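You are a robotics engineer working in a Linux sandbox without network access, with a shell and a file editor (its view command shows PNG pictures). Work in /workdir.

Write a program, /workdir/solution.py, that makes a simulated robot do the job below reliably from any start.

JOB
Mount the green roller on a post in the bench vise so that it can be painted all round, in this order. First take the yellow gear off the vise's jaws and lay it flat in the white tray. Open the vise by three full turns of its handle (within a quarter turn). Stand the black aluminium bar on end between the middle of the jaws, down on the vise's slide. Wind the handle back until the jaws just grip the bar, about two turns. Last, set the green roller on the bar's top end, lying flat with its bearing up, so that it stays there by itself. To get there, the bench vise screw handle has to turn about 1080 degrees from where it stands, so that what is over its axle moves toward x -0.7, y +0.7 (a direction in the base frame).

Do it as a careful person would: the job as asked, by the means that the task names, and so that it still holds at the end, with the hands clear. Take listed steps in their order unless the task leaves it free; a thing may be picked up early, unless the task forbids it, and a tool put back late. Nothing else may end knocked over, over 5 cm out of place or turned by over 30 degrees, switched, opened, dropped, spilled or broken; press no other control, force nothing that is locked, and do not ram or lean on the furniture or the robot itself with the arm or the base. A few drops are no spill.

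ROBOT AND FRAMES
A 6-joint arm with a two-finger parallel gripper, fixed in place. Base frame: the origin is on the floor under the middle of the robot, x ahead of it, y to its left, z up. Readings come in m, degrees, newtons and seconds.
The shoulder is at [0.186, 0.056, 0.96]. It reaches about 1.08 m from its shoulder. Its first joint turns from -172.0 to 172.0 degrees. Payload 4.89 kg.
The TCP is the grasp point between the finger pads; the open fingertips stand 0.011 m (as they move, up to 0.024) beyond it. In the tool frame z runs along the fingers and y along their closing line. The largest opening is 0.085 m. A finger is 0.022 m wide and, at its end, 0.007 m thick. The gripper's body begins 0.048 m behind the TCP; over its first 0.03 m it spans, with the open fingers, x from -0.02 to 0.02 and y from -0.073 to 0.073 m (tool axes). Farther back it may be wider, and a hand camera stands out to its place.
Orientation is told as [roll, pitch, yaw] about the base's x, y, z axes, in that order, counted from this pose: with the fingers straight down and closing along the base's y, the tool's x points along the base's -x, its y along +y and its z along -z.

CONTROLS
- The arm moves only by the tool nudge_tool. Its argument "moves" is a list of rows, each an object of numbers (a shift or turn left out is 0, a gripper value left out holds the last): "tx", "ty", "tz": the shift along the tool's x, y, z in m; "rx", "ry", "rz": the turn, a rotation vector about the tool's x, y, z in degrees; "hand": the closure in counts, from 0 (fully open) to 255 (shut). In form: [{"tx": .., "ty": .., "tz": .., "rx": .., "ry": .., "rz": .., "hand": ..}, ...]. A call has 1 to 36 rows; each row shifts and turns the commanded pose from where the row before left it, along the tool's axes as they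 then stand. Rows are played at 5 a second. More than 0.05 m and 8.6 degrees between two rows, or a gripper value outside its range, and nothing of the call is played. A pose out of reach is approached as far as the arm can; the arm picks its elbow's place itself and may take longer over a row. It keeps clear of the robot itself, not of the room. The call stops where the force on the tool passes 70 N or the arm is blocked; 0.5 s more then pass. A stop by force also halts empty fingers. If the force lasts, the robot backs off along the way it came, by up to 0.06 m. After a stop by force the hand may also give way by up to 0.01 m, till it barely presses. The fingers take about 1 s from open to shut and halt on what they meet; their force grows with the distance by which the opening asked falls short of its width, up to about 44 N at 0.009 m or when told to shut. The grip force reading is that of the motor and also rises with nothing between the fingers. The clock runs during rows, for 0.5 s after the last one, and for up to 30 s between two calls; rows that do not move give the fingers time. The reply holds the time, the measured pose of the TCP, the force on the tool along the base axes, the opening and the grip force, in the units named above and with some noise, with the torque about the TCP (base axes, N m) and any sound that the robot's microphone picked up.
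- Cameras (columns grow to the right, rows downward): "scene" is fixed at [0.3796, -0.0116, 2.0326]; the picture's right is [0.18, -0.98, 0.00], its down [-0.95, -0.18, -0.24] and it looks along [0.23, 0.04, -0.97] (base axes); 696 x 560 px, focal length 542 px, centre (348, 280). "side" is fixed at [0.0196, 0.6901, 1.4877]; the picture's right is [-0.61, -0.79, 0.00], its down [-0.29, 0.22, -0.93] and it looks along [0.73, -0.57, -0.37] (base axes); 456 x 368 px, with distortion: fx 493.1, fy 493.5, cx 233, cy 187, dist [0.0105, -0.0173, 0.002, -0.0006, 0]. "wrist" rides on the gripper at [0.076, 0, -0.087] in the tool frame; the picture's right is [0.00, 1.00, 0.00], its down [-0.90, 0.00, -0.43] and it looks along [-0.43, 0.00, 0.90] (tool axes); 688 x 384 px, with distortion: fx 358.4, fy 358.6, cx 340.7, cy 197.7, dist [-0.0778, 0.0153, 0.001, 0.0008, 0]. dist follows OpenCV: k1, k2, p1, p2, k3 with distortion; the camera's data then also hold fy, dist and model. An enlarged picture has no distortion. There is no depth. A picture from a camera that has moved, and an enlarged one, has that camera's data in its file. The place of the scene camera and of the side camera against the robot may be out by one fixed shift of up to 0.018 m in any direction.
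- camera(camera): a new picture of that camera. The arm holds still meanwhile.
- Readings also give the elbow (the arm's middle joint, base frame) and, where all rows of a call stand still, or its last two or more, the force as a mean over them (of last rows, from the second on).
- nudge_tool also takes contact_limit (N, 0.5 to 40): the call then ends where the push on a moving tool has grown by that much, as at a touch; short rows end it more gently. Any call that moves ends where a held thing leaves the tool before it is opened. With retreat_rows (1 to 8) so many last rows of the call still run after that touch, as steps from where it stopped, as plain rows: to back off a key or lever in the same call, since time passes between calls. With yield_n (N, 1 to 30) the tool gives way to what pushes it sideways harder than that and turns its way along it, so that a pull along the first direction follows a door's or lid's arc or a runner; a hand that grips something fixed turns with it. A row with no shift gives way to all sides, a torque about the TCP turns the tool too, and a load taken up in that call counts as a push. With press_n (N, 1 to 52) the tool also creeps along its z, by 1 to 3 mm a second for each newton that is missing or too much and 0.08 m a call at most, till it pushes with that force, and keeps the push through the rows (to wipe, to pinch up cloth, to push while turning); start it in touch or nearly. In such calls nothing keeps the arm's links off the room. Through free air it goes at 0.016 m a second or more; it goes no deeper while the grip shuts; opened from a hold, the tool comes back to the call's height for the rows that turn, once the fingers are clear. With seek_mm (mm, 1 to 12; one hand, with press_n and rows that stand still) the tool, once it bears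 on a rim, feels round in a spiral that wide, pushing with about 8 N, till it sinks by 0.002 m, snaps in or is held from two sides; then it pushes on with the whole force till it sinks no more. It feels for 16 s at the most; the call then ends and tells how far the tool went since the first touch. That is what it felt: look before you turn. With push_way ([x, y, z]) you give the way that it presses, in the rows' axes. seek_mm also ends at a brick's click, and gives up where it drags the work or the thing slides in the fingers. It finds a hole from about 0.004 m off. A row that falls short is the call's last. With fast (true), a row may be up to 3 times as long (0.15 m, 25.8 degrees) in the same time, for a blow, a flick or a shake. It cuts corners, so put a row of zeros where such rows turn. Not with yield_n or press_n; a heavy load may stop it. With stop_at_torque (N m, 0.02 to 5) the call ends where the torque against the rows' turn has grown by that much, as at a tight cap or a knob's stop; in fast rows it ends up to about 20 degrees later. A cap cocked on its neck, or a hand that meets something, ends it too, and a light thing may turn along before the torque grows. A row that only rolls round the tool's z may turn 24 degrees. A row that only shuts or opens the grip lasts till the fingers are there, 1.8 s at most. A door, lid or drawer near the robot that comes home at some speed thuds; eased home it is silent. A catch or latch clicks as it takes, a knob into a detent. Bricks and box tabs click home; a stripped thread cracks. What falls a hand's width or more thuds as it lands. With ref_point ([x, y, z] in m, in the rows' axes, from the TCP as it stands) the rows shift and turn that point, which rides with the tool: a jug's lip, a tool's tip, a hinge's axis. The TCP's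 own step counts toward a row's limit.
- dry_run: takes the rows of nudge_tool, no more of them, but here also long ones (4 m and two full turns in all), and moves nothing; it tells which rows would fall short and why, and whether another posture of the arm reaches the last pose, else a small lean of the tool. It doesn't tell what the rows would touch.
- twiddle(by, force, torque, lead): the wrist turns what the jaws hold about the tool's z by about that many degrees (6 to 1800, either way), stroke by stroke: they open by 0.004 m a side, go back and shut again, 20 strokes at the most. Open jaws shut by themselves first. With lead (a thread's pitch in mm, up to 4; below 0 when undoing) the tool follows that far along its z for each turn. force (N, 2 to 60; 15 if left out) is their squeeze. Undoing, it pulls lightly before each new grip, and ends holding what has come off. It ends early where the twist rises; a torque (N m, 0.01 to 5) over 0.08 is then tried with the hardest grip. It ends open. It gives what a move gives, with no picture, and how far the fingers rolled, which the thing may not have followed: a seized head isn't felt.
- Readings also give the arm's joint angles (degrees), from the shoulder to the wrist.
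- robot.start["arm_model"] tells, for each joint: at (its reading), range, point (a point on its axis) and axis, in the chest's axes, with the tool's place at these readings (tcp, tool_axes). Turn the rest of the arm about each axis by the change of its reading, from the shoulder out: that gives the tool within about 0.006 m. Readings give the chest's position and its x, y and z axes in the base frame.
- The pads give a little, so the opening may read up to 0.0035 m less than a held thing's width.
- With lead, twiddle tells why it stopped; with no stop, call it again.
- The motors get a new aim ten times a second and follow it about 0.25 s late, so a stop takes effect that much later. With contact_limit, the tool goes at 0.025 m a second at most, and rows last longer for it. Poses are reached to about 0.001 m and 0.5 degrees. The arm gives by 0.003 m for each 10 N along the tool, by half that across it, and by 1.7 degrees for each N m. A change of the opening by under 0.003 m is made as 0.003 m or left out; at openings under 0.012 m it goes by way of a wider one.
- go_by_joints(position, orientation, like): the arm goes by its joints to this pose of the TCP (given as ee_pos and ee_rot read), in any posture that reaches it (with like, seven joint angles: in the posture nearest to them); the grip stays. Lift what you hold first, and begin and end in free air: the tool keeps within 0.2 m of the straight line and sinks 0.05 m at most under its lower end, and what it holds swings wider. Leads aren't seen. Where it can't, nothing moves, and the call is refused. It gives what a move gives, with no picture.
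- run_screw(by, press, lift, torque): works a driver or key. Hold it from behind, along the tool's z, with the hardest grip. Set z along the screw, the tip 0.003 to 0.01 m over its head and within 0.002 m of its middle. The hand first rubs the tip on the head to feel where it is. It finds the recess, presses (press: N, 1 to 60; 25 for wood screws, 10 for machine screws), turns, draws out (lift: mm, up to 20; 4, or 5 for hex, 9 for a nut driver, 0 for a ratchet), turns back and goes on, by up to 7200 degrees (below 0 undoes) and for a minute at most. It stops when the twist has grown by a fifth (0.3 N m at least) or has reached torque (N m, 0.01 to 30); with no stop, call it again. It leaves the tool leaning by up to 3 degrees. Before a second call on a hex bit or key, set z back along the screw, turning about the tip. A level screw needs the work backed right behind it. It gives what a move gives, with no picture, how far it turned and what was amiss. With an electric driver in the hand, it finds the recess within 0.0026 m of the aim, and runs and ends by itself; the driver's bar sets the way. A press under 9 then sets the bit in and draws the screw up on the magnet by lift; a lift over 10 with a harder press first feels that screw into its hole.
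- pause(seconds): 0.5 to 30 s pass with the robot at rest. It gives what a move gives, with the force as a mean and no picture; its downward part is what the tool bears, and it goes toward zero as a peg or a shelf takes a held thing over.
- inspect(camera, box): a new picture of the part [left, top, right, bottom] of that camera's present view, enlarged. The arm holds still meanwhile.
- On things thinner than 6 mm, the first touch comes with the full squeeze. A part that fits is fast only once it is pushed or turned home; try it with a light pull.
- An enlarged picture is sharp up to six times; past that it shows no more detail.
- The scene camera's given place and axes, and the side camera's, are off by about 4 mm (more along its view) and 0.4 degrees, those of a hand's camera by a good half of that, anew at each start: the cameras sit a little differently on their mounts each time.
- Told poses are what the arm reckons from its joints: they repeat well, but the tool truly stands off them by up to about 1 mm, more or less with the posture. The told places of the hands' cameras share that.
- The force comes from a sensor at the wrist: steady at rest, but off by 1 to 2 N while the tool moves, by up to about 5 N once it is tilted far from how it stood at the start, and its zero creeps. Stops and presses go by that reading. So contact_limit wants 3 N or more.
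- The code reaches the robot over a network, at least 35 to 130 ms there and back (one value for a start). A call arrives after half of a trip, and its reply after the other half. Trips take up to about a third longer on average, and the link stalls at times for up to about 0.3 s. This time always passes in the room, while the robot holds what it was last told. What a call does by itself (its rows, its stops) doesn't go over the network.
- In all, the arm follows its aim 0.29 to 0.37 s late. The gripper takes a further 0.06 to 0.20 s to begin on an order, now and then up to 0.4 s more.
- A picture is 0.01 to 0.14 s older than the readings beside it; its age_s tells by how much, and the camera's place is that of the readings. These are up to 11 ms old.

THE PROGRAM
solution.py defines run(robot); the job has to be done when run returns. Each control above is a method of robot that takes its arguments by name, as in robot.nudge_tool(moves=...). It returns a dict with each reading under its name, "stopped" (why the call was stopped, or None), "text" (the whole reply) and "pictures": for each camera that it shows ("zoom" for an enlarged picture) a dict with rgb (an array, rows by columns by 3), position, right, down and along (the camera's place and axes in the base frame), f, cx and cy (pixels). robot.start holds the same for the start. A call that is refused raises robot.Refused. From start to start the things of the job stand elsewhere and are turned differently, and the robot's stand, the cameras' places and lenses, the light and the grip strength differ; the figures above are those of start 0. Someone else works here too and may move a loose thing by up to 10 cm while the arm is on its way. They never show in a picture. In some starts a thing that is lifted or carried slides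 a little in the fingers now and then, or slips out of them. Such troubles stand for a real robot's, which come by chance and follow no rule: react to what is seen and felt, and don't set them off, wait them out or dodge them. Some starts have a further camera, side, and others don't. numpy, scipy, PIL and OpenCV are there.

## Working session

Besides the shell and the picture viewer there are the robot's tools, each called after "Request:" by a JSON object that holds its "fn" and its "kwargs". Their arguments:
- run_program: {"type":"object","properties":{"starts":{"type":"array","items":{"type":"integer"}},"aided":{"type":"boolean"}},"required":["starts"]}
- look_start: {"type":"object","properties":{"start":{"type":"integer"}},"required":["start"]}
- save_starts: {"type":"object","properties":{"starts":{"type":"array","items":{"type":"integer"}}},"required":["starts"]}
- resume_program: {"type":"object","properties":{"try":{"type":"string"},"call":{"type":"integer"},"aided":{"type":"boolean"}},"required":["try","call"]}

Start 0 reads:
time: 0.0
ee_pos: [0.3487, -0.3212, 1.3042]
ee_rot: [0.0, 0.0, 0.0]
contact_force: [0.0, 0.0, 0.0]
moment: [0.0, 0.0, 0.0]
finger_gap: 0.0852
finger_force: 0.0
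joint angles: [-66.1, -6.2, 0.0, 71.5, 65.4, 90.0, -66.1]
elbow: [0.0481, 0.045, 1.383]
chest position: [-0.0003, 0.0001, 0.9598]
chest axes: [[1.0, 0.0, 0.0], [0.0, 1.0, 0.0], [0.0, 0.0, 1.0]]
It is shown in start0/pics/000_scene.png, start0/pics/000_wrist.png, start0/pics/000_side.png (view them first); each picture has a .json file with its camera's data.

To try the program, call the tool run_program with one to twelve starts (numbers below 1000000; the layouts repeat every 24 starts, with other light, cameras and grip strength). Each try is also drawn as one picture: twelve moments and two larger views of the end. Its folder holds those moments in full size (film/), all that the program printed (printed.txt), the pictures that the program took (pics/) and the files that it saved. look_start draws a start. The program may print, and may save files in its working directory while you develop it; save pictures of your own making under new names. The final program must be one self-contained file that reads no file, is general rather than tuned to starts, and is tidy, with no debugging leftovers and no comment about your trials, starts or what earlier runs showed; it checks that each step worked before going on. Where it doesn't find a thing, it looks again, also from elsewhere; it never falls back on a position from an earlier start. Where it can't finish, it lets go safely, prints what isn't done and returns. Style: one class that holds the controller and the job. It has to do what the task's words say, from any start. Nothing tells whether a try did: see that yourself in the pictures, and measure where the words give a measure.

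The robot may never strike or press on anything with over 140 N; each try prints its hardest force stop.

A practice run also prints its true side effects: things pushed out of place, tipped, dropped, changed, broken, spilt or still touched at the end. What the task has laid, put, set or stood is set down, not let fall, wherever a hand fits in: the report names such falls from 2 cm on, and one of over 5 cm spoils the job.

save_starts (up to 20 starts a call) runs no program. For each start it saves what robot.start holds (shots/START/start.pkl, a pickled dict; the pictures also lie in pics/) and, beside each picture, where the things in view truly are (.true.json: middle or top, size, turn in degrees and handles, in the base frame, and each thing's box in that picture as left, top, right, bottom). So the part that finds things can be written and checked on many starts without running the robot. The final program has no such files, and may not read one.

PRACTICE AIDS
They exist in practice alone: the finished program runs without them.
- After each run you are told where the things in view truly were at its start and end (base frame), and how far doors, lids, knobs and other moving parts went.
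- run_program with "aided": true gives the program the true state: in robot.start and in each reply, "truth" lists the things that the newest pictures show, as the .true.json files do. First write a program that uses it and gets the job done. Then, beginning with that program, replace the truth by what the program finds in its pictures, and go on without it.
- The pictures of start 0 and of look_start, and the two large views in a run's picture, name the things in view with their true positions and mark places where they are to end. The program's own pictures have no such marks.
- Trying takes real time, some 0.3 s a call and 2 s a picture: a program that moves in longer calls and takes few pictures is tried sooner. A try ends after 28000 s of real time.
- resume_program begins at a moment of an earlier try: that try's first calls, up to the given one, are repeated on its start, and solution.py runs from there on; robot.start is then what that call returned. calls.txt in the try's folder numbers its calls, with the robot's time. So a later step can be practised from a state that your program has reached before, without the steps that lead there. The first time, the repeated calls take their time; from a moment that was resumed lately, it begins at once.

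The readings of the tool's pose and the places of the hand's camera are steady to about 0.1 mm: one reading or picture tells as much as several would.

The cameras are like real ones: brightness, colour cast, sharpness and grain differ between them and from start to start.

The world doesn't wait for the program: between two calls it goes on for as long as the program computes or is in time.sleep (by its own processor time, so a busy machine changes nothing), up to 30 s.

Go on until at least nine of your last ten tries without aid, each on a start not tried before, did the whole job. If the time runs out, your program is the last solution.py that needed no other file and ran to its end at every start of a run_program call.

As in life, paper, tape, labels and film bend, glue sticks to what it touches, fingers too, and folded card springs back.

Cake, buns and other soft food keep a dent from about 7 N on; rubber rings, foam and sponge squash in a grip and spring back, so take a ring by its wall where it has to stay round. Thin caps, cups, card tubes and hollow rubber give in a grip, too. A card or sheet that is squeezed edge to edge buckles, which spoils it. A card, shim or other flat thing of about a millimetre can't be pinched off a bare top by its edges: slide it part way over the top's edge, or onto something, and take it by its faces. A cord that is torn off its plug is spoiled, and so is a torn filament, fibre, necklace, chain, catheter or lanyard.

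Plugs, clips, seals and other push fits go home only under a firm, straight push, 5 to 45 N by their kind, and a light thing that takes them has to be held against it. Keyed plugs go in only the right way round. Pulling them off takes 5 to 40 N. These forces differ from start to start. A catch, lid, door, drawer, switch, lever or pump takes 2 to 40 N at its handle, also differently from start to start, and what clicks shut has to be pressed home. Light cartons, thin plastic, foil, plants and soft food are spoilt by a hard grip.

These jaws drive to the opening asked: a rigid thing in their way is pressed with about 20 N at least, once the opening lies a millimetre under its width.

```bash
cd /workdir; ls -laR . | head -50; cat start0/pics/*.json; nproc; free -g; python3 -c "import cv2, scipy, numpy; print(cv2.__version__, scipy.__version__, numpy.__version__)"
```

```text
.:
total 16
drwxr-xr-x  4 agent agent 4096 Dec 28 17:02 .
drwxr-xr-x 22 root  root  4096 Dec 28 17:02 ..
drwxr-xr-x  2 agent agent 4096 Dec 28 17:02 pics
drwxr-xr-x  3 agent agent 4096 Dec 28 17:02 start0

./pics:
total 8
drwxr-xr-x 2 agent agent 4096 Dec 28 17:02 .
drwxr-xr-x 4 agent agent 4096 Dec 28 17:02 ..

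./start0:
total 12
drwxr-xr-x 3 agent agent 4096 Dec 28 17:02 .
drwxr-xr-x 4 agent agent 4096 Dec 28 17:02 ..
drwxr-xr-x 2 agent agent 4096 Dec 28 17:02 pics

./start0/pics:
total 1356
drwxr-xr-x 2 agent agent   4096 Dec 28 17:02 .
drwxr-xr-x 3 agent agent   4096 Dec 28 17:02 ..
-rw-r--r-- 1 agent agent    198 Jan  1  1970 000_scene.json
-rw-r--r-- 1 agent agent 715342 Jan  1  1970 000_scene.png
-rw-r--r-- 1 agent agent    277 Jan  1  1970 000_side.json
-rw-r--r-- 1 agent agent 244180 Jan  1  1970 000_side.png
-rw-r--r-- 1 agent agent    272 Jan  1  1970 000_wrist.json
-rw-r--r-- 1 agent agent 401494 Jan  1  1970 000_wrist.png
{"position": [0.3796, -0.0116, 2.0326], "right": [0.1836, -0.983, 0.0], "down": [-0.9548, -0.1783, -0.2378], "along": [0.2337, 0.0436, -0.9713], "f": 541.9, "cx": 348.0, "cy": 280.0, "age_s": 0.092}{"position": [0.0196, 0.6901, 1.4877], "right": [-0.6135, -0.7897, 0.0], "down": [-0.2892, 0.2247, -0.9305], "along": [0.7348, -0.5709, -0.3662], "f": 493.1, "cx": 233.0, "cy": 187.0, "fy": 493.5, "dist": [0.0105, -0.0173, 0.002, -0.0006, 0], "model": "radial", "age_s": 0.098}{"position": [0.2732, -0.3207, 1.3913], "right": [0.0002, 1.0, -0.0009], "down": [0.9024, 0.0003, 0.431], "along": [0.431, -0.0009, -0.9024], "f": 358.4, "cx": 340.7, "cy": 197.7, "fy": 358.6, "dist": [-0.0778, 0.0153, 0.001, 0.0008, 0], "model": "radial", "age_s": 0.098}2
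               total        used        free      shared  buff/cache   available
Mem:               3           0           3           0           0           3
Swap:              0           0           0
4.12.0 1.16.1 2.3.5
```

View /workdir/start0/pics/000_scene.png

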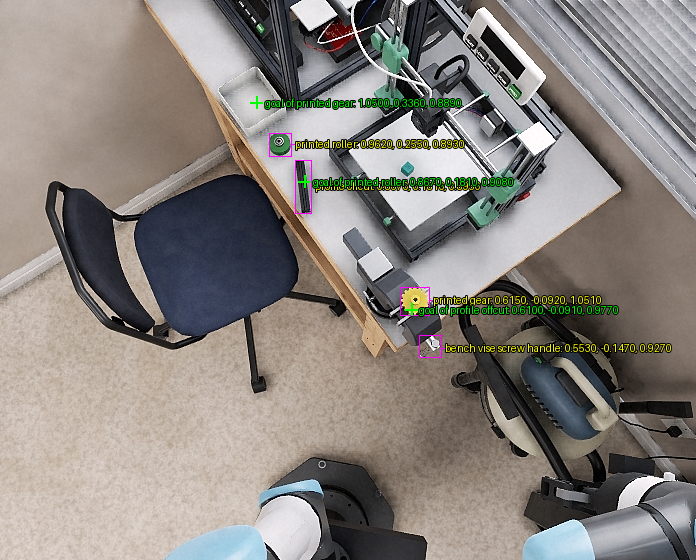

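View /workdir/start0/pics/000_wrist.png

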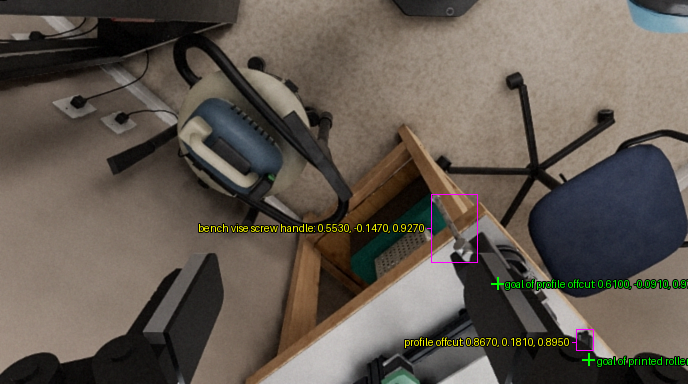

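View /workdir/start0/pics/000_side.png

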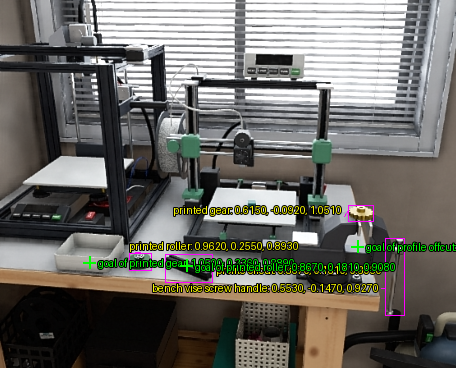

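Request:
{"fn": "save_starts", "kwargs": {"starts": [0,1,2,3,4,5,6,7,8,9,10,11,12,13,14,15,16,17,18,19]}}

```text
shots/0: start.pkl, pics/000_scene.true.json, pics/000_wrist.true.json, pics/000_side.true.json
shots/1: start.pkl, pics/000_scene.true.json, pics/000_wrist.true.json, pics/000_side.true.json
shots/2: start.pkl, pics/000_scene.true.json, pics/000_wrist.true.json, pics/000_side.true.json
shots/3: start.pkl, pics/000_scene.true.json, pics/000_wrist.true.json, pics/000_side.true.json
shots/4: start.pkl, pics/000_scene.true.json, pics/000_wrist.true.json, pics/000_side.true.json
shots/5: start.pkl, pics/000_scene.true.json, pics/000_wrist.true.json, pics/000_side.true.json
shots/6: start.pkl, pics/000_scene.true.json, pics/000_wrist.true.json, pics/000_side.true.json
shots/7: start.pkl, pics/000_scene.true.json, pics/000_wrist.true.json, pics/000_side.true.json
shots/8: start.pkl, pics/000_scene.true.json, pics/000_wrist.true.json, pics/000_side.true.json
shots/9: start.pkl, pics/000_scene.true.json, pics/000_wrist.true.json, pics/000_side.true.json
shots/10: start.pkl, pics/000_scene.true.json, pics/000_wrist.true.json, pics/000_side.true.json
shots/11: start.pkl, pics/000_scene.true.json, pics/000_wrist.true.json, pics/000_side.true.json
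shots/12: start.pkl, pics/000_scene.true.json, pics/000_wrist.true.json, pics/000_side.true.json
shots/13: start.pkl, pics/000_scene.true.json, pics/000_wrist.true.json, pics/000_side.true.json
shots/14: start.pkl, pics/000_scene.true.json, pics/000_wrist.true.json, pics/000_side.true.json
shots/15: start.pkl, pics/000_scene.true.json, pics/000_wrist.true.json, pics/000_side.true.json
shots/16: start.pkl, pics/000_scene.true.json, pics/000_wrist.true.json, pics/000_side.true.json
shots/17: start.pkl, pics/000_scene.true.json, pics/000_wrist.true.json, pics/000_side.true.json
shots/18: start.pkl, pics/000_scene.true.json, pics/000_wrist.true.json, pics/000_side.true.json
shots/19: start.pkl, pics/000_scene.true.json, pics/000_wrist.true.json, pics/000_side.true.json
```

Request:
{"fn": "save_starts", "kwargs": {"starts": [20,21,22,23]}}

```text
shots/20: start.pkl, pics/000_scene.true.json, pics/000_wrist.true.json, pics/000_side.true.json
shots/21: start.pkl, pics/000_scene.true.json, pics/000_wrist.true.json, pics/000_side.true.json
shots/22: start.pkl, pics/000_scene.true.json, pics/000_wrist.true.json, pics/000_side.true.json
shots/23: start.pkl, pics/000_scene.true.json, pics/000_wrist.true.json, pics/000_side.true.json
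```

```bash
cd /workdir; ls shots/0 shots/0/pics; cat shots/0/pics/000_scene.true.json; echo; cat shots/0/pics/000_wrist.true.json; echo; python3 -c "
import pickle
s=pickle.load(open('shots/0/start.pkl','rb'))
for k,v in s.items():
    if k!='pictures': print(k,':',v)
for k,v in s['pictures'].items(): print(k,{a:(b if a!='rgb' else b.shape) for a,b in v.items()})
"
```

```text
shots/0:
pics
start.pkl

shots/0/pics:
000_scene.json
000_scene.png
000_scene.true.json
000_side.json
000_side.png
000_side.true.json
000_wrist.json
000_wrist.png
000_wrist.true.json
{"time_s": 0.0, "things": [{"name": "printed gear", "centre": [0.615, -0.092, 1.051], "size": [0.052, 0.052, 0.018], "yaw": -135.0, "tilt": 0, "foot_top_z": [1.042, 1.06], "box": [400, 287, 429, 315]}, {"name": "flake tray", "top": [1.05, 0.336, 0.889], "size": [0.104, 0.124], "yaw": -45.0}, {"name": "bench vise screw handle", "centre": [0.553, -0.147, 0.927], "handles": [[0.552, -0.148, 0.835]], "moves": "turns", "axis": [-0.71, -0.71, 0.0], "pivot": [0.556, -0.144, 0.97], "now": 360.0, "shut_open": [-1080.0, 5400.0], "box": [419, 335, 441, 357]}, {"name": "profile offcut", "centre": [0.867, 0.181, 0.895], "size": [0.12, 0.02, 0.02], "yaw": -162.0, "tilt": 0, "foot_top_z": [0.885, 0.905], "box": [295, 160, 311, 213]}, {"name": "bench vise jaws", "top": [0.61, -0.091, 0.977], "size": [0.04, 0.06], "yaw": -135.0}, {"name": "printed roller", "centre": [0.962, 0.255, 0.893], "size": [0.05, 0.05, 0.016], "yaw": -135.0, "tilt": 0, "foot_top_z": [0.885, 0.901], "box": [269, 133, 291, 156]}]}
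{"time_s": 0.0, "things": [{"name": "printed gear", "centre": [0.615, -0.092, 1.051], "size": [0.052, 0.052, 0.018], "yaw": -135.0, "tilt": 0, "foot_top_z": [1.042, 1.06]}, {"name": "flake tray", "top": [1.05, 0.336, 0.889], "size": [0.104, 0.124], "yaw": -45.0}, {"name": "bench vise screw handle", "centre": [0.553, -0.147, 0.927], "handles": [[0.552, -0.148, 0.835]], "moves": "turns", "axis": [-0.71, -0.71, 0.0], "pivot": [0.556, -0.144, 0.97], "now": 360.0, "shut_open": [-1080.0, 5400.0], "box": [431, 194, 477, 262]}, {"name": "profile offcut", "centre": [0.867, 0.181, 0.895], "size": [0.12, 0.02, 0.02], "yaw": -162.0, "tilt": 0, "foot_top_z": [0.885, 0.905], "box": [576, 329, 593, 350]}, {"name": "bench vise jaws", "top": [0.61, -0.091, 0.977], "size": [0.04, 0.06], "yaw": -135.0}, {"name": "printed roller", "centre": [0.962, 0.255, 0.893], "size": [0.05, 0.05, 0.016], "yaw": -135.0, "tilt": 0, "foot_top_z": [0.885, 0.901]}]}
stopped : None
text : time: 0.0
ee_pos: [0.3487, -0.3212, 1.3042]
ee_rot: [0.0, 0.0, 0.0]
contact_force: [0.0, 0.0, 0.0]
moment: [0.0, 0.0, 0.0]
finger_gap: 0.0852
finger_force: 0.0
joint angles: [-66.1, -6.2, 0.0, 71.5, 65.4, 90.0, -66.1]
elbow: [0.0481, 0.045, 1.383]
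chest position: [-0.0003, 0.0001, 0.9598]
chest axes: [[1.0, 0.0, 0.0], [0.0, 1.0, 0.0], [0.0, 0.0, 1.0]]
time : 0.0
ee_pos : [0.3487, -0.3212, 1.3042]
ee_rot : [0.0, 0.0, 0.0]
contact_force : [0.0, 0.0, 0.0]
moment : [0.0, 0.0, 0.0]
finger_gap : 0.0852
finger_force : 0.0
joint angles : [-66.1, -6.2, 0.0, 71.5, 65.4, 90.0, -66.1]
elbow : [0.0481, 0.045, 1.383]
chest position : [-0.0003, 0.0001, 0.9598]
chest axes : [[1.0, 0.0, 0.0], [0.0, 1.0, 0.0], [0.0, 0.0, 1.0]]
arm_model : {'at': [-66.12, -6.17, 0.0, 71.5, 65.36, 90.0, -66.09], 'range': [[-170.0, 170.0], [-95.0, 112.0], [0.0, 0.0], [2.0, 164.0], [-66.0, 273.0], [-170.0, 170.0], [-175.0, 175.0]], 'point': [[0.06, 0.0, 0.0], [0.1862, 0.0559, 0.0], [0.1862, 0.0559, 0.0], [0.0479, 0.0446, 0.4225], [0.1922, -0.2811, 0.5862], [0.3083, -0.2297, 0.5862], [0.3488, -0.3212, 0.4862]], 'axis': [[0.0, 0.0, 1.0], [0.9144, 0.4049, 0.0], [0.0, 0.0, 0.0], [0.9144, 0.4049, 0.0], [-0.9144, -0.4049, 0.0], [-0.4049, 0.9144, -0.0005], [0.0003, -0.0004, -1.0]], 'slides': [False, False, False, False, False, False, False], 'tcp': [0.3488, -0.3213, 0.3442], 'tool_axes': [[-1.0, 0.0004, -0.0003], [0.0004, 1.0, -0.0004], [0.0003, -0.0004, -1.0]]}
scene {'position': array([ 0.3796, -0.0116,  2.0326]), 'right': array([ 0.1836, -0.983 ,  0.    ]), 'down': array([-0.9548, -0.1783, -0.2378]), 'along': array([ 0.2337,  0.0436, -0.9713]), 'f': 541.9, 'cx': 348.0, 'cy': 280.0, 'age_s': 0.092, 'rgb': (560, 696, 3)}
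wrist {'position': array([ 0.2732, -0.3207,  1.3913]), 'right': array([ 2.e-04,  1.e+00, -9.e-04]), 'down': array([9.024e-01, 3.000e-04, 4.310e-01]), 'along': array([ 4.310e-01, -9.000e-04, -9.024e-01]), 'f': 358.4, 'cx': 340.7, 'cy': 197.7, 'fy': 358.6, 'dist': array([-0.0778,  0.0153,  0.001 ,  0.0008,  0.    ]), 'model': 'radial', 'age_s': 0.098, 'rgb': (384, 688, 3)}
side {'position': array([0.0196, 0.6901, 1.4877]), 'right': array([-0.6135, -0.7897,  0.    ]), 'down': array([-0.2892,  0.2247, -0.9305]), 'along': array([ 0.7348, -0.5709, -0.3662]), 'f': 493.1, 'cx': 233.0, 'cy': 187.0, 'fy': 493.5, 'dist': array([ 0.0105, -0.0173,  0.002 , -0.0006,  0.    ]), 'model': 'radial', 'age_s': 0.098, 'rgb': (368, 456, 3)}
```

```bash
cd /workdir; cat > summ.py <<'E'
import pickle, json
for i in range(24):
    s=pickle.load(open(f'shots/{i}/start.pkl','rb'))
    t=json.load(open(f'shots/{i}/pics/000_scene.true.json'))['things']
    d={x['name']:x for x in t}
    print(i,'ee',s['ee_pos'],s['ee_rot'],'chest',s['chest position'],s['chest axes'][0],'sh',s['arm_model']['point'][0],list(s['pictures']), s['pictures']['scene']['position'],s['pictures']['scene']['rgb'].shape,s['pictures']['scene']['f'],s['pictures']['wrist']['f'],s['pictures']['wrist']['rgb'].shape)
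    for n,x in d.items():
        print('    ',n,{k:v for k,v in x.items() if k not in('name','box','moves','shut_open','tilt')})
E
python3 summ.py | cut -c1-250
```

```text
0 ee [0.3487, -0.3212, 1.3042] [0.0, 0.0, 0.0] chest [-0.0003, 0.0001, 0.9598] [1.0, 0.0, 0.0] sh [0.06, 0.0, 0.0] ['scene', 'wrist', 'side'] [ 0.3796 -0.0116  2.0326] (560, 696, 3) 541.9 358.4 (384, 688, 3)
     printed gear {'centre': [0.615, -0.092, 1.051], 'size': [0.052, 0.052, 0.018], 'yaw': -135.0, 'foot_top_z': [1.042, 1.06]}
     flake tray {'top': [1.05, 0.336, 0.889], 'size': [0.104, 0.124], 'yaw': -45.0}
     bench vise screw handle {'centre': [0.553, -0.147, 0.927], 'handles': [[0.552, -0.148, 0.835]], 'axis': [-0.71, -0.71, 0.0], 'pivot': [0.556, -0.144, 0.97], 'now': 360.0}
     profile offcut {'centre': [0.867, 0.181, 0.895], 'size': [0.12, 0.02, 0.02], 'yaw': -162.0, 'foot_top_z': [0.885, 0.905]}
     bench vise jaws {'top': [0.61, -0.091, 0.977], 'size': [0.04, 0.06], 'yaw': -135.0}
     printed roller {'centre': [0.962, 0.255, 0.893], 'size': [0.05, 0.05, 0.016], 'yaw': -135.0, 'foot_top_z': [0.885, 0.901]}
1 ee [0.3044, -0.2415, 1.3248] [0.0, -0.1, 0.1] chest [0.0001, -0.0, 0.96] [1.0, -0.0004, 0.0] sh [0.06, 0.0, 0.0] ['scene', 'wrist', 'side'] [ 0.3897 -0.0993  1.9615] (560, 696, 3) 598.5 358.4 (384, 688, 3)
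     printed gear {'centre': [0.32, -0.6, 1.051], 'size': [0.052, 0.052, 0.018], 'yaw': 180.0, 'foot_top_z': [1.042, 1.06]}
     flake tray {'top': [0.93, -0.605, 0.889], 'size': [0.104, 0.124], 'yaw': -90.0}
     bench vise screw handle {'centre': [0.236, -0.595, 0.927], 'handles': [[0.235, -0.595, 0.835]], 'axis': [-1.0, 0.0, 0.0], 'pivot': [0.241, -0.595, 0.97], 'now': 360.0}
     profile offcut {'centre': [0.587, -0.613, 0.895], 'size': [0.12, 0.02, 0.02], 'yaw': 138.0, 'foot_top_z': [0.885, 0.905]}
     bench vise jaws {'top': [0.317, -0.595, 0.977], 'size': [0.04, 0.06], 'yaw': 180.0}
     printed roller {'centre': [0.81, -0.6, 0.893], 'size': [0.05, 0.05, 0.016], 'yaw': 180.0, 'foot_top_z': [0.885, 0.901]}
2 ee [0.338, 0.1903, 1.2978] [0.0, -0.1, 0.0] chest [-0.0, -0.0002, 0.9599] [1.0, -0.0002, 0.0] sh [0.06, 0.0, 0.0] ['scene', 'wrist', 'side'] [0.751  0.2909 1.9803] (560, 696, 3) 556.0 358.4 (384, 688, 3)
     printed gear {'centre': [0.65, 0.02, 1.051], 'size': [0.052, 0.052, 0.018], 'yaw': -90.0, 'foot_top_z': [1.042, 1.06]}
     flake tray {'top': [0.648, 0.714, 0.889], 'size': [0.104, 0.124], 'yaw': 148.0}
     bench vise screw handle {'centre': [0.645, -0.064, 0.927], 'handles': [[0.645, -0.065, 0.835]], 'axis': [0.0, -1.0, 0.0], 'pivot': [0.645, -0.059, 0.97], 'now': 360.0}
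     profile offcut {'centre': [0.648, 0.325, 0.895], 'size': [0.12, 0.02, 0.02], 'yaw': 77.0, 'foot_top_z': [0.885, 0.905]}
     bench vise jaws {'top': [0.645, 0.017, 0.977], 'size': [0.04, 0.06], 'yaw': -90.0}
     printed roller {'centre': [0.65, 0.51, 0.893], 'size': [0.05, 0.05, 0.016], 'yaw': -90.0, 'foot_top_z': [0.885, 0.901]}
3 ee [0.3437, 0.1817, 1.3273] [0.0, 0.0, -0.2] chest [-0.0001, -0.0001, 0.9602] [1.0, 0.0, 0.0] sh [0.06, 0.0, 0.0] ['scene', 'wrist', 'side'] [0.198  0.2902 1.987 ] (560, 696, 3) 769.3 358.4 (384, 688, 3)
     printed gear {'centre': [0.55, 0.32, 1.051], 'size': [0.052, 0.052, 0.018], 'yaw': -90.0, 'foot_top_z': [1.042, 1.06]}
     flake tray {'top': [0.542, 0.944, 0.889], 'size': [0.104, 0.124], 'yaw': -9.0}
     bench vise screw handle {'centre': [0.545, 0.237, 0.927], 'handles': [[0.545, 0.235, 0.835]], 'axis': [0.0, -1.0, 0.0], 'pivot': [0.545, 0.241, 0.97], 'now': 360.0}
     profile offcut {'centre': [0.556, 0.611, 0.895], 'size': [0.12, 0.02, 0.02], 'yaw': -74.0, 'foot_top_z': [0.885, 0.905]}
     bench vise jaws {'top': [0.545, 0.317, 0.977], 'size': [0.04, 0.06], 'yaw': -90.0}
     printed roller {'centre': [0.55, 0.81, 0.893], 'size': [0.05, 0.05, 0.016], 'yaw': -90.0, 'foot_top_z': [0.885, 0.901]}
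     bench vise jaw {'centre': [0.545, 0.344, 0.965], 'axis': [0.0, -1.0, 0.0], 'now': 0.004}
4 ee [0.3268, -0.3437, 1.3182] [0.0, 0.0, 0.0] chest [-0.0001, 0.0001, 0.9598] [1.0, 0.0, 0.0] sh [0.06, 0.0, 0.0] ['scene', 'wrist', 'side'] [ 0.1217 -0.486   2.2634] (560, 696, 3) 693.0 358.4 (384, 688, 3)
     printed gear {'centre': [0.474, -0.658, 1.051], 'size': [0.052, 0.052, 0.018], 'yaw': -135.0, 'foot_top_z': [1.042, 1.06]}
     flake tray {'top': [0.968, -0.161, 0.889], 'size': [0.104, 0.124], 'yaw': 152.0}
     bench vise screw handle {'centre': [0.411, -0.713, 0.927], 'handles': [[0.41, -0.714, 0.835]], 'axis': [-0.71, -0.71, 0.0], 'pivot': [0.414, -0.71, 0.97], 'now': 360.0}
     profile offcut {'centre': [0.673, -0.462, 0.895], 'size': [0.12, 0.02, 0.02], 'yaw': 144.0, 'foot_top_z': [0.885, 0.905]}
     bench vise jaws {'top': [0.468, -0.656, 0.977], 'size': [0.04, 0.06], 'yaw': -135.0}
     printed roller {'centre': [0.82, -0.311, 0.893], 'size': [0.05, 0.05, 0.016], 'yaw': -135.0, 'foot_top_z': [0.885, 0.901]}
5 ee [0.2162, -0.4046, 1.2371] [-0.1, 0.0, -0.1] chest [0.0, -0.0, 0.96] [1.0, -0.0004, 0.0] sh [0.06, 0.0, 0.0] ['scene', 'wrist', 'side'] [ 0.2917 -0.252   1.9994] (560, 696, 3) 769.3 358.4 (384, 688, 3)
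     printed gear {'centre': [0.37, -0.5, 1.051], 'size': [0.052, 0.052, 0.018], 'yaw': 180.0, 'foot_top_z': [1.042, 1.06]}
     flake tray {'top': [0.98, -0.505, 0.889], 'size': [0.104, 0.124], 'yaw': -90.0}
     bench vise screw handle {'centre': [0.286, -0.495, 0.927], 'handles': [[0.285, -0.495, 0.835]], 'axis': [-1.0, 0.0, 0.0], 'pivot': [0.291, -0.495, 0.97], 'now': 360.0}
     profile offcut {'centre': [0.77, -0.515, 0.895], 'size': [0.12, 0.02, 0.02], 'yaw': -70.0, 'foot_top_z': [0.885, 0.905]}
     bench vise jaws {'top': [0.367, -0.495, 0.977], 'size': [0.04, 0.06], 'yaw': 180.0}
     printed roller {'centre': [0.86, -0.5, 0.893], 'size': [0.05, 0.05, 0.016], 'yaw': 180.0, 'foot_top_z': [0.885, 0.901]}
     bench vise jaw {'centre': [0.394, -0.495, 0.965], 'axis': [-1.0, 0.0, 0.0], 'now': 0.004}
6 ee [0.3701, 0.1157, 1.317] [0.2, 0.0, 0.1] chest [-0.0, -0.0, 0.96] [1.0, 0.0002, 0.0] sh [0.06, 0.0, 0.0] ['scene', 'wrist', 'side'] [ 0.3973 -0.1606  1.996 ] (560, 696, 3) 508.8 358.4 (384, 688, 3)
     printed gear {'centre': [0.545, -0.375, 1.051], 'size': [0.052, 0.052, 0.018], 'yaw': -135.0, 'foot_top_z': [1.042, 1.06]}
     flake tray {'top': [1.005, 0.089, 0.889], 'size': [0.104, 0.124], 'yaw': 119.0}
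     bench vise screw handle {'centre': [0.482, -0.43, 0.927], 'handles': [[0.481, -0.431, 0.835]], 'axis': [-0.71, -0.71, 0.0], 'pivot': [0.485, -0.427, 0.97], 'now': 360.0}
     profile offcut {'centre': [0.799, -0.082, 0.895], 'size': [0.12, 0.02, 0.02], 'yaw': -120.0, 'foot_top_z': [0.885, 0.905]}
     bench vise jaws {'top': [0.539, -0.373, 0.977], 'size': [0.04, 0.06], 'yaw': -135.0}
     printed roller {'centre': [0.891, -0.028, 0.893], 'size': [0.05, 0.05, 0.016], 'yaw': -135.0, 'foot_top_z': [0.885, 0.901]}
7 ee [0.4734, 0.0328, 1.263] [0.0, 0.0, 0.0] chest [0.0001, 0.0002, 0.96] [1.0, -0.0002, 0.0] sh [0.06, 0.0, 0.0] ['scene', 'wrist', 'side'] [0.2662 0.2702 1.9866] (560, 696, 3) 719.4 358.4 (384, 688, 3)
     printed gear {'centre': [0.6, 0.27, 1.051], 'size': [0.052, 0.052, 0.018], 'yaw': -90.0, 'foot_top_z': [1.042, 1.06]}
     flake tray {'top': [0.6, 0.874, 0.889], 'size': [0.104, 0.124], 'yaw': 167.0}
     bench vise screw handle {'centre': [0.595, 0.186, 0.927], 'handles': [[0.595, 0.185, 0.835]], 'axis': [0.0, -1.0, 0.0], 'pivot': [0.595, 0.191, 0.97], 'now': 360.0}
     profile offcut {'centre': [0.562, 0.628, 0.895], 'size': [0.12, 0.02, 0.02], 'yaw': -110.0, 'foot_top_z': [0.885, 0.905]}
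     printed roller {'centre': [0.6, 0.76, 0.893], 'size': [0.05, 0.05, 0.016], 'yaw': -90.0, 'foot_top_z': [0.885, 0.901]}
     bench vise jaw {'centre': [0.595, 0.294, 0.965], 'axis': [0.0, -1.0, 0.0], 'now': 0.004}
8 ee [0.2257, 0.3756, 1.3177] [0.0, 0.0, 0.0] chest [0.0001, -0.0, 0.96] [1.0, -0.0002, 0.0] sh [0.06, 0.0, 0.0] ['scene', 'wrist', 'side'] [0.3206 0.2802 2.0022] (560, 696, 3) 555.6 358.4 (384, 688, 3)
     printed gear {'centre': [0.55, 0.32, 1.051], 'size': [0.052, 0.052, 0.018], 'yaw': -90.0, 'foot_top_z': [1.042, 1.06]}
     flake tray {'top': [0.555, 0.93, 0.889], 'size': [0.104, 0.124], 'yaw': 0.0}
     bench vise screw handle {'centre': [0.545, 0.236, 0.927], 'handles': [[0.545, 0.235, 0.835]], 'axis': [0.0, -1.0, 0.0], 'pivot': [0.545, 0.241, 0.97], 'now': 360.0}
     profile offcut {'centre': [0.597, 0.571, 0.895], 'size': [0.12, 0.02, 0.02], 'yaw': 94.0, 'foot_top_z': [0.885, 0.905]}
     bench vise jaws {'top': [0.545, 0.317, 0.977], 'size': [0.04, 0.06], 'yaw': -90.0}
     printed roller {'centre': [0.55, 0.81, 0.893], 'size': [0.05, 0.05, 0.016], 'yaw': -90.0, 'foot_top_z': [0.885, 0.901]}
9 ee [0.388, -0.0138, 1.3193] [0.0, 0.0, 0.0] chest [0.0001, -0.0, 0.96] [1.0, 0.0, 0.0] sh [0.06, 0.0, 0.0] ['scene', 'wrist', 'side'] [ 0.4061 -0.2541  1.9709] (560, 696, 3) 491.1 358.4 (384, 688, 3)
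     printed gear {'centre': [0.544, -0.445, 1.051], 'size': [0.052, 0.052, 0.018], 'yaw': -135.0, 'foot_top_z': [1.042, 1.06]}
     flake tray {'top': [1.0, -0.006, 0.889], 'size': [0.104, 0.124], 'yaw': 134.0}
     bench vise screw handle {'centre': [0.482, -0.501, 0.927], 'handles': [[0.481, -0.502, 0.835]], 'axis': [-0.71, -0.71, 0.0], 'pivot': [0.485, -0.498, 0.97], 'now': 360.0}
     profile offcut {'centre': [0.833, -0.222, 0.895], 'size': [0.12, 0.02, 0.02], 'yaw': -145.0, 'foot_top_z': [0.885, 0.905]}
     bench vise jaws {'top': [0.539, -0.444, 0.977], 'size': [0.04, 0.06], 'yaw': -135.0}
     printed roller {'centre': [0.891, -0.099, 0.893], 'size': [0.05, 0.05, 0.016], 'yaw': -135.0, 'foot_top_z': [0.885, 0.901]}
10 ee [-0.1115, 0.4609, 1.2559] [0.0, 0.0, 0.1] chest [-0.0001, -0.0001, 0.9602] [1.0, 0.0004, 0.0] sh [0.06, 0.0, 0.0] ['scene', 'wrist', 'side'] [0.1118 0.3857 1.9975] (560, 696, 3) 704.4 358.4 (384, 688, 3)
     printed gear {'centre': [0.445, 0.615, 1.051], 'size': [0.052, 0.052, 0.018], 'yaw': -45.0, 'foot_top_z': [1.042, 1.06]}
     flake tray {'top': [0.017, 1.05, 0.889], 'size': [0.104, 0.124], 'yaw': 45.0}
     bench vise screw handle {'centre': [0.501, 0.553, 0.927], 'handles': [[0.502, 0.552, 0.835]], 'axis': [0.71, -0.71, 0.0], 'pivot': [0.498, 0.556, 0.97], 'now': 360.0}
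     profile offcut {'centre': [0.205, 0.916, 0.895], 'size': [0.12, 0.02, 0.02], 'yaw': 149.0, 'foot_top_z': [0.885, 0.905]}
     bench vise jaws {'top': [0.444, 0.61, 0.977], 'size': [0.04, 0.06], 'yaw': -45.0}
     printed roller {'centre': [0.099, 0.962, 0.893], 'size': [0.05, 0.05, 0.016], 'yaw': -45.0, 'foot_top_z': [0.885, 0.901]}
11 ee [0.3841, 0.0555, 1.3277] [0.0, 0.0, -0.1] chest [-0.0, -0.0, 0.9601] [1.0, 0.0002, 0.0] sh [0.06, 0.0, 0.0] ['scene', 'wrist', 'side'] [ 0.3955 -0.2662  1.9811] (560, 696, 3) 599.9 358.4 (384, 688, 3)
     printed gear {'centre': [0.615, -0.445, 1.051], 'size': [0.052, 0.052, 0.018], 'yaw': -135.0, 'foot_top_z': [1.042, 1.06]}
     flake tray {'top': [1.044, -0.008, 0.889], 'size': [0.104, 0.124], 'yaw': 47.0}
     bench vise screw handle {'centre': [0.553, -0.501, 0.927], 'handles': [[0.552, -0.502, 0.835]], 'axis': [-0.71, -0.71, 0.0], 'pivot': [0.556, -0.498, 0.97], 'now': 360.0}
     profile offcut {'centre': [0.827, -0.242, 0.895], 'size': [0.12, 0.02, 0.02], 'yaw': 166.0, 'foot_top_z': [0.885, 0.905]}
     bench vise jaws {'top': [0.61, -0.444, 0.977], 'size': [0.04, 0.06], 'yaw': -135.0}
     printed roller {'centre': [0.962, -0.099, 0.893], 'size': [0.05, 0.05, 0.016], 'yaw': -135.0, 'foot_top_z': [0.885, 0.901]}
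12 ee [0.0589, -0.506, 1.215] [0.0, 0.0, -0.1] chest [-0.0, 0.0002, 0.9599] [1.0, -0.0004, 0.0] sh [0.06, 0.0, 0.0] ['scene', 'wrist', 'side'] [ 0.4934 -0.3032  2.0443] (560, 696, 3) 592.1 358.4 (384, 688, 3)
     printed gear {'centre': [0.27, -0.5, 1.051], 'size': [0.052, 0.052, 0.018], 'yaw': 180.0, 'foot_top_z': [1.042, 1.06]}
     flake tray {'top': [0.88, -0.505, 0.889], 'size': [0.104, 0.124], 'yaw': -90.0}
     bench vise screw handle {'centre': [0.186, -0.495, 0.927], 'handles': [[0.185, -0.495, 0.835]], 'axis': [-1.0, 0.0, 0.0], 'pivot': [0.191, -0.495, 0.97], 'now': 360.0}
     profile offcut {'centre': [0.522, -0.524, 0.895], 'size': [0.12, 0.02, 0.02], 'yaw': 146.0, 'foot_top_z': [0.885, 0.905]}
     printed roller {'centre': [0.76, -0.5, 0.893], 'size': [0.05, 0.05, 0.016], 'yaw': 180.0, 'foot_top_z': [0.885, 0.901]}
     bench vise jaw {'centre': [0.294, -0.495, 0.965], 'axis': [-1.0, 0.0, 0.0], 'now': 0.004}
13 ee [0.5165, -0.1158, 1.2397] [0.0, 0.0, 0.1] chest [-0.0, -0.0001, 0.96] [1.0, 0.0002, 0.0] sh [0.06, 0.0, 0.0] ['scene', 'wrist', 'side'] [ 0.7907 -0.2547  1.985 ] (560, 696, 3) 670.8 358.4 (384, 688, 3)
     printed gear {'centre': [0.615, -0.092, 1.051], 'size': [0.052, 0.052, 0.018], 'yaw': -135.0, 'foot_top_z': [1.042, 1.06]}
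     flake tray {'top': [1.05, 0.336, 0.889], 'size': [0.104, 0.124], 'yaw': -45.0}
     bench vise screw handle {'centre': [0.553, -0.147, 0.927], 'handles': [[0.552, -0.148, 0.835]], 'axis': [-0.71, -0.71, 0.0], 'pivot': [0.556, -0.144, 0.97], 'now': 360.0}
     profile offcut {'centre': [0.817, 0.135, 0.895], 'size': [0.12, 0.02, 0.02], 'yaw': 85.0, 'foot_top_z': [0.885, 0.905]}
     bench vise jaws {'top': [0.61, -0.09, 0.977], 'size': [0.04, 0.06], 'yaw': -135.0}
     printed roller {'centre': [0.962, 0.255, 0.893], 'size': [0.05, 0.05, 0.016], 'yaw': -135.0, 'foot_top_z': [0.885, 0.901]}
     bench vise jaw {'centre': [0.629, -0.071, 0.965], 'axis': [-0.71, -0.71, 0.0], 'now': 0.004}
     green-trim printer print button {'centre': [0.911, -0.174, 1.296], 'handles': [[0.908, -0.171, 1.297]], 'axis': [0.68, -0.68, -0.26], 'now': -0.0}
     green-trim printer home button {'centre': [0.93, -0.154, 1.296], 'handles': [[0.927, -0.152, 1.297]], 'axis': [0.68, -0.68, -0.26], 'now': -0.0}
     green-trim printer unload button {'centre': [0.949, -0.135, 1.296], 'handles': [[0.946, -0.133, 1.297]], 'axis': [0.68, -0.68, -0.26], 'now': -0.0}
14 ee [0.4573, -0.1277, 1.2606] [-0.1, 0.0, 0.1] chest [0.0001, -0.0, 0.9599] [1.0, 0.0, 0.0] sh [0.06, 0.0, 0.0] ['scene', 'wrist', 'side'] [ 0.7536 -0.2766  2.0005] (560, 696, 3) 571.6 358.4 (384, 688, 3)
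     printed gear {'centre': [0.615, -0.163, 1.051], 'size': [0.052, 0.052, 0.018], 'yaw': -135.0, 'foot_top_z': [1.042, 1.06]}
     flake tray {'top': [1.05, 0.265, 0.889], 'size': [0.104, 0.124], 'yaw': -45.0}
     bench vise screw handle {'centre': [0.553, -0.218, 0.927], 'handles': [[0.552, -0.219, 0.835]], 'axis': [-0.71, -0.71, 0.0], 'pivot': [0.556, -0.215, 0.97], 'now': 360.0}
     profile offcut {'centre': [0.871, 0.042, 0.895], 'size': [0.12, 0.02, 0.02], 'yaw': -166.0, 'foot_top_z': [0.885, 0.905]}
     printed roller {'centre': [0.962, 0.184, 0.893], 'size': [0.05, 0.05, 0.016], 'yaw': -135.0, 'foot_top_z': [0.885, 0.901]}
     bench vise jaw {'centre': [0.629, -0.142, 0.965], 'axis': [-0.71, -0.71, 0.0], 'now': 0.004}
15 ee [0.4628, -0.1035, 1.2555] [0.0, -0.1, 0.1] chest [-0.0002, -0.0001, 0.9598] [1.0, -0.0002, 0.0] sh [0.06, 0.0, 0.0] ['scene', 'wrist', 'side'] [0.3895 0.3073 2.0808] (560, 696, 3) 616.8 358.4 (384, 688, 3)
     printed gear {'centre': [0.6, 0.27, 1.051], 'size': [0.052, 0.052, 0.018], 'yaw': -90.0, 'foot_top_z': [1.042, 1.06]}
     flake tray {'top': [0.605, 0.88, 0.889], 'size': [0.104, 0.124], 'yaw': 0.0}
     bench vise screw handle {'centre': [0.595, 0.186, 0.927], 'handles': [[0.595, 0.185, 0.835]], 'axis': [0.0, -1.0, 0.0], 'pivot': [0.595, 0.191, 0.97], 'now': 360.0}
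     profile offcut {'centre': [0.58, 0.524, 0.895], 'size': [0.12, 0.02, 0.02], 'yaw': -53.0, 'foot_top_z': [0.885, 0.905]}
     bench vise jaws {'top': [0.595, 0.267, 0.977], 'size': [0.04, 0.06], 'yaw': -90.0}
     printed roller {'centre': [0.6, 0.76, 0.893], 'size': [0.05, 0.05, 0.016], 'yaw': -90.0, 'foot_top_z': [0.885, 0.901]}
16 ee [0.0449, -0.4718, 1.2148] [0.0, 0.0, -0.1] chest [0.0, -0.0, 0.96] [1.0, -0.0004, 0.0] sh [0.06, 0.0, 0.0] ['scene', 'wrist', 'side'] [ 0.3357 -0.2954  2.039 ] (560, 696, 3) 647.2 358.4 (384, 688, 3)
     printed gear {'centre': [0.32, -0.55, 1.051], 'size': [0.052, 0.052, 0.018], 'yaw': 180.0, 'foot_top_z': [1.042, 1.06]}
     flake tray {'top': [0.998, -0.536, 0.889], 'size': [0.104, 0.124], 'yaw': 84.0}
     bench vise screw handle {'centre': [0.236, -0.545, 0.927], 'handles': [[0.235, -0.545, 0.835]], 'axis': [-1.0, 0.0, 0.0], 'pivot': [0.241, -0.545, 0.97], 'now': 360.0}
     profile offcut {'centre': [0.58, -0.571, 0.895], 'size': [0.12, 0.02, 0.02], 'yaw': 47.0, 'foot_top_z': [0.885, 0.905]}
     bench vise jaws {'top': [0.317, -0.545, 0.977], 'size': [0.04, 0.06], 'yaw': 180.0}
     printed roller {'centre': [0.81, -0.55, 0.893], 'size': [0.05, 0.05, 0.016], 'yaw': 180.0, 'foot_top_z': [0.885, 0.901]}
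     bench vise jaw {'centre': [0.344, -0.545, 0.965], 'axis': [-1.0, 0.0, 0.0], 'now': 0.004}
17 ee [0.3627, -0.2888, 1.2686] [0.0, 0.0, 0.0] chest [0.0001, -0.0, 0.9598] [1.0, 0.0, 0.0] sh [0.06, 0.0, 0.0] ['scene', 'wrist', 'side'] [ 0.0978 -0.5647  1.9643] (560, 696, 3) 593.6 358.4 (384, 688, 3)
     printed gear {'centre': [0.22, -0.75, 1.051], 'size': [0.052, 0.052, 0.018], 'yaw': -180.0, 'foot_top_z': [1.042, 1.06]}
     flake tray {'top': [0.83, -0.755, 0.889], 'size': [0.104, 0.124], 'yaw': -90.0}
     bench vise screw handle {'centre': [0.137, -0.745, 0.927], 'handles': [[0.135, -0.745, 0.835]], 'axis': [-1.0, 0.0, 0.0], 'pivot': [0.141, -0.745, 0.97], 'now': 360.0}
     profile offcut {'centre': [0.461, -0.72, 0.895], 'size': [0.12, 0.02, 0.02], 'yaw': -6.0, 'foot_top_z': [0.885, 0.905]}
     printed roller {'centre': [0.71, -0.75, 0.893], 'size': [0.05, 0.05, 0.016], 'yaw': -180.0, 'foot_top_z': [0.885, 0.901]}
18 ee [0.3554, -0.3141, 1.2851] [0.0, 0.1, 0.0] chest [0.0001, -0.0001, 0.96] [1.0, 0.0, 0.0] sh [0.06, 0.0, 0.0] ['scene', 'wrist', 'side'] [ 0.3508 -0.6528  2.0037] (560, 696, 3) 567.4 358.4 (384, 688, 3)
     printed gear {'centre': [0.37, -0.5, 1.051], 'size': [0.052, 0.052, 0.018], 'yaw': -180.0, 'foot_top_z': [1.042, 1.06]}
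     flake tray {'top': [0.98, -0.505, 0.889], 'size': [0.104, 0.124], 'yaw': -90.0}
     bench vise screw handle {'centre': [0.287, -0.495, 0.927], 'handles': [[0.285, -0.495, 0.835]], 'axis': [-1.0, 0.0, 0.0], 'pivot': [0.291, -0.495, 0.97], 'now': 360.0}
     profile offcut {'centre': [0.62, -0.484, 0.895], 'size': [0.12, 0.02, 0.02], 'yaw': 43.0, 'foot_top_z': [0.885, 0.905]}
     bench vise jaws {'top': [0.367, -0.495, 0.977], 'size': [0.04, 0.06], 'yaw': -180.0}
     printed roller {'centre': [0.86, -0.5, 0.893], 'size': [0.05, 0.05, 0.016], 'yaw': -180.0, 'foot_top_z': [0.885, 0.901]}
     bench vise jaw {'centre': [0.394, -0.495, 0.965], 'axis': [-1.0, 0.0, 0.0], 'now': 0.004}
19 ee [0.5074, 0.0776, 1.2292] [0.0, 0.1, -0.1] chest [0.0001, 0.0, 0.9599] [1.0, 0.0, 0.0] sh [0.06, 0.0, 0.0] ['scene', 'wrist', 'side'] [ 0.3264 -0.5735  2.0868] (560, 696, 3) 512.5 358.4 (384, 688, 3)
     printed gear {'centre': [0.27, -0.8, 1.051], 'size': [0.052, 0.052, 0.018], 'yaw': -180.0, 'foot_top_z': [1.042, 1.06]}
     flake tray {'top': [0.964, -0.796, 0.889], 'size': [0.104, 0.124], 'yaw': -65.0}
     bench vise screw handle {'centre': [0.187, -0.795, 0.927], 'handles': [[0.185, -0.795, 0.835]], 'axis': [-1.0, 0.0, 0.0], 'pivot': [0.191, -0.795, 0.97], 'now': 360.0}
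     profile offcut {'centre': [0.635, -0.776, 0.895], 'size': [0.12, 0.02, 0.02], 'yaw': -139.0, 'foot_top_z': [0.885, 0.905]}
     printed roller {'centre': [0.76, -0.8, 0.893], 'size': [0.05, 0.05, 0.016], 'yaw': -180.0, 'foot_top_z': [0.885, 0.901]}
20 ee [0.3492, -0.1698, 1.3047] [0.0, -0.1, 0.1] chest [-0.0, -0.0, 0.96] [1.0, 0.0, 0.0] sh [0.06, 0.0, 0.0] ['scene', 'wrist', 'side'] [ 0.3683 -0.2272  2.0238] (560, 696, 3) 522.1 358.4 (384, 688, 3)
     printed gear {'centre': [0.42, -0.45, 1.051], 'size': [0.052, 0.052, 0.018], 'yaw': -180.0, 'foot_top_z': [1.042, 1.06]}
     flake tray {'top': [1.048, -0.438, 0.889], 'size': [0.104, 0.124], 'yaw': -97.0}
     bench vise screw handle {'centre': [0.337, -0.445, 0.927], 'handles': [[0.335, -0.445, 0.835]], 'axis': [-1.0, 0.0, 0.0], 'pivot': [0.341, -0.445, 0.97], 'now': 360.0}
     profile offcut {'centre': [0.76, -0.425, 0.895], 'size': [0.12, 0.02, 0.02], 'yaw': 42.0, 'foot_top_z': [0.885, 0.905]}
     bench vise jaws {'top': [0.417, -0.445, 0.977], 'size': [0.04, 0.06], 'yaw': -180.0}
     printed roller {'centre': [0.91, -0.45, 0.893], 'size': [0.05, 0.05, 0.016], 'yaw': -180.0, 'foot_top_z': [0.885, 0.901]}
     bench vise jaw {'centre': [0.444, -0.445, 0.965], 'axis': [-1.0, 0.0, 0.0], 'now': 0.004}
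21 ee [-0.0406, -0.5588, 1.2146] [0.0, 0.0, 0.0] chest [0.0001, 0.0001, 0.9599] [1.0, -0.0004, 0.0] sh [0.06, 0.0, 0.0] ['scene', 'wrist', 'side'] [ 0.317  -0.1634  2.0199] (560, 696, 3) 571.0 358.4 (384, 688, 3)
     printed gear {'centre': [0.32, -0.55, 1.051], 'size': [0.052, 0.052, 0.018], 'yaw': 180.0, 'foot_top_z': [1.042, 1.06]}
     flake tray {'top': [0.92, -0.547, 0.889], 'size': [0.104, 0.124], 'yaw': -13.0}
     bench vise screw handle {'centre': [0.236, -0.545, 0.927], 'handles': [[0.235, -0.545, 0.835]], 'axis': [-1.0, 0.0, 0.0], 'pivot': [0.241, -0.545, 0.97], 'now': 360.0}
     profile offcut {'centre': [0.569, -0.522, 0.895], 'size': [0.12, 0.02, 0.02], 'yaw': 148.0, 'foot_top_z': [0.885, 0.905]}
     bench vise jaws {'top': [0.317, -0.545, 0.977], 'size': [0.04, 0.06], 'yaw': 180.0}
     printed roller {'centre': [0.81, -0.55, 0.893], 'size': [0.05, 0.05, 0.016], 'yaw': 180.0, 'foot_top_z': [0.885, 0.901]}
22 ee [0.5266, -0.0643, 1.2362] [0.0, 0.0, 0.0] chest [0.0001, -0.0001, 0.9601] [1.0, 0.0, 0.0] sh [0.06, 0.0, 0.0] ['scene', 'wrist', 'side'] [ 0.4566 -0.205   2.0479] (560, 696, 3) 639.5 358.4 (384, 688, 3)
     printed gear {'centre': [0.42, -0.45, 1.051], 'size': [0.052, 0.052, 0.018], 'yaw': -180.0, 'foot_top_z': [1.042, 1.06]}
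     flake tray {'top': [1.03, -0.455, 0.889], 'size': [0.104, 0.124], 'yaw': -90.0}
     bench vise screw handle {'centre': [0.337, -0.445, 0.927], 'handles': [[0.335, -0.445, 0.835]], 'axis': [-1.0, 0.0, 0.0], 'pivot': [0.341, -0.445, 0.97], 'now': 360.0}
     profile offcut {'centre': [0.767, -0.476, 0.895], 'size': [0.12, 0.02, 0.02], 'yaw': 16.0, 'foot_top_z': [0.885, 0.905]}
     printed roller {'centre': [0.91, -0.45, 0.893], 'size': [0.05, 0.05, 0.016], 'yaw': -180.0, 'foot_top_z': [0.885, 0.901]}
23 ee [0.0098, -0.4738, 1.2148] [0.0, 0.0, -0.1] chest [0.0001, 0.0, 0.96] [1.0, -0.0004, 0.0] sh [0.06, 0.0, 0.0] ['scene', 'wrist', 'side'] [ 0.377  -0.1948  2.0481] (560, 696, 3) 575.4 358.4 (384, 688, 3)
     printed gear {'centre': [0.37, -0.5, 1.051], 'size': [0.052, 0.052, 0.018], 'yaw': 180.0, 'foot_top_z': [1.042, 1.06]}
     flake tray {'top': [0.98, -0.505, 0.889], 'size': [0.104, 0.124], 'yaw': -90.0}
     bench vise screw handle {'centre': [0.286, -0.495, 0.927], 'handles': [[0.285, -0.495, 0.835]], 'axis': [-1.0, 0.0, 0.0], 'pivot': [0.291, -0.495, 0.97], 'now': 360.0}
     profile offcut {'centre': [0.645, -0.533, 0.895], 'size': [0.12, 0.02, 0.02], 'yaw': 8.0, 'foot_top_z': [0.885, 0.905]}
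     bench vise jaws {'top': [0.367, -0.495, 0.977], 'size': [0.04, 0.06], 'yaw': 180.0}
     printed roller {'centre': [0.86, -0.5, 0.893], 'size': [0.05, 0.05, 0.016], 'yaw': 180.0, 'foot_top_z': [0.885, 0.901]}
```

```bash
cd /workdir; mkdir -p v; python3 -c "
from PIL import Image
for k in range(2):
    W=Image.new('RGB',(4*480,3*386))
    for j in range(12):
        i=k*12+j
        im=Image.open(f'shots/{i}/pics/000_scene.png').resize((480,386))
        W.paste(im,((j%4)*480,(j//4)*386))
    W.save(f'v/sc{k}.png')
"
```

```text
(no output)
```

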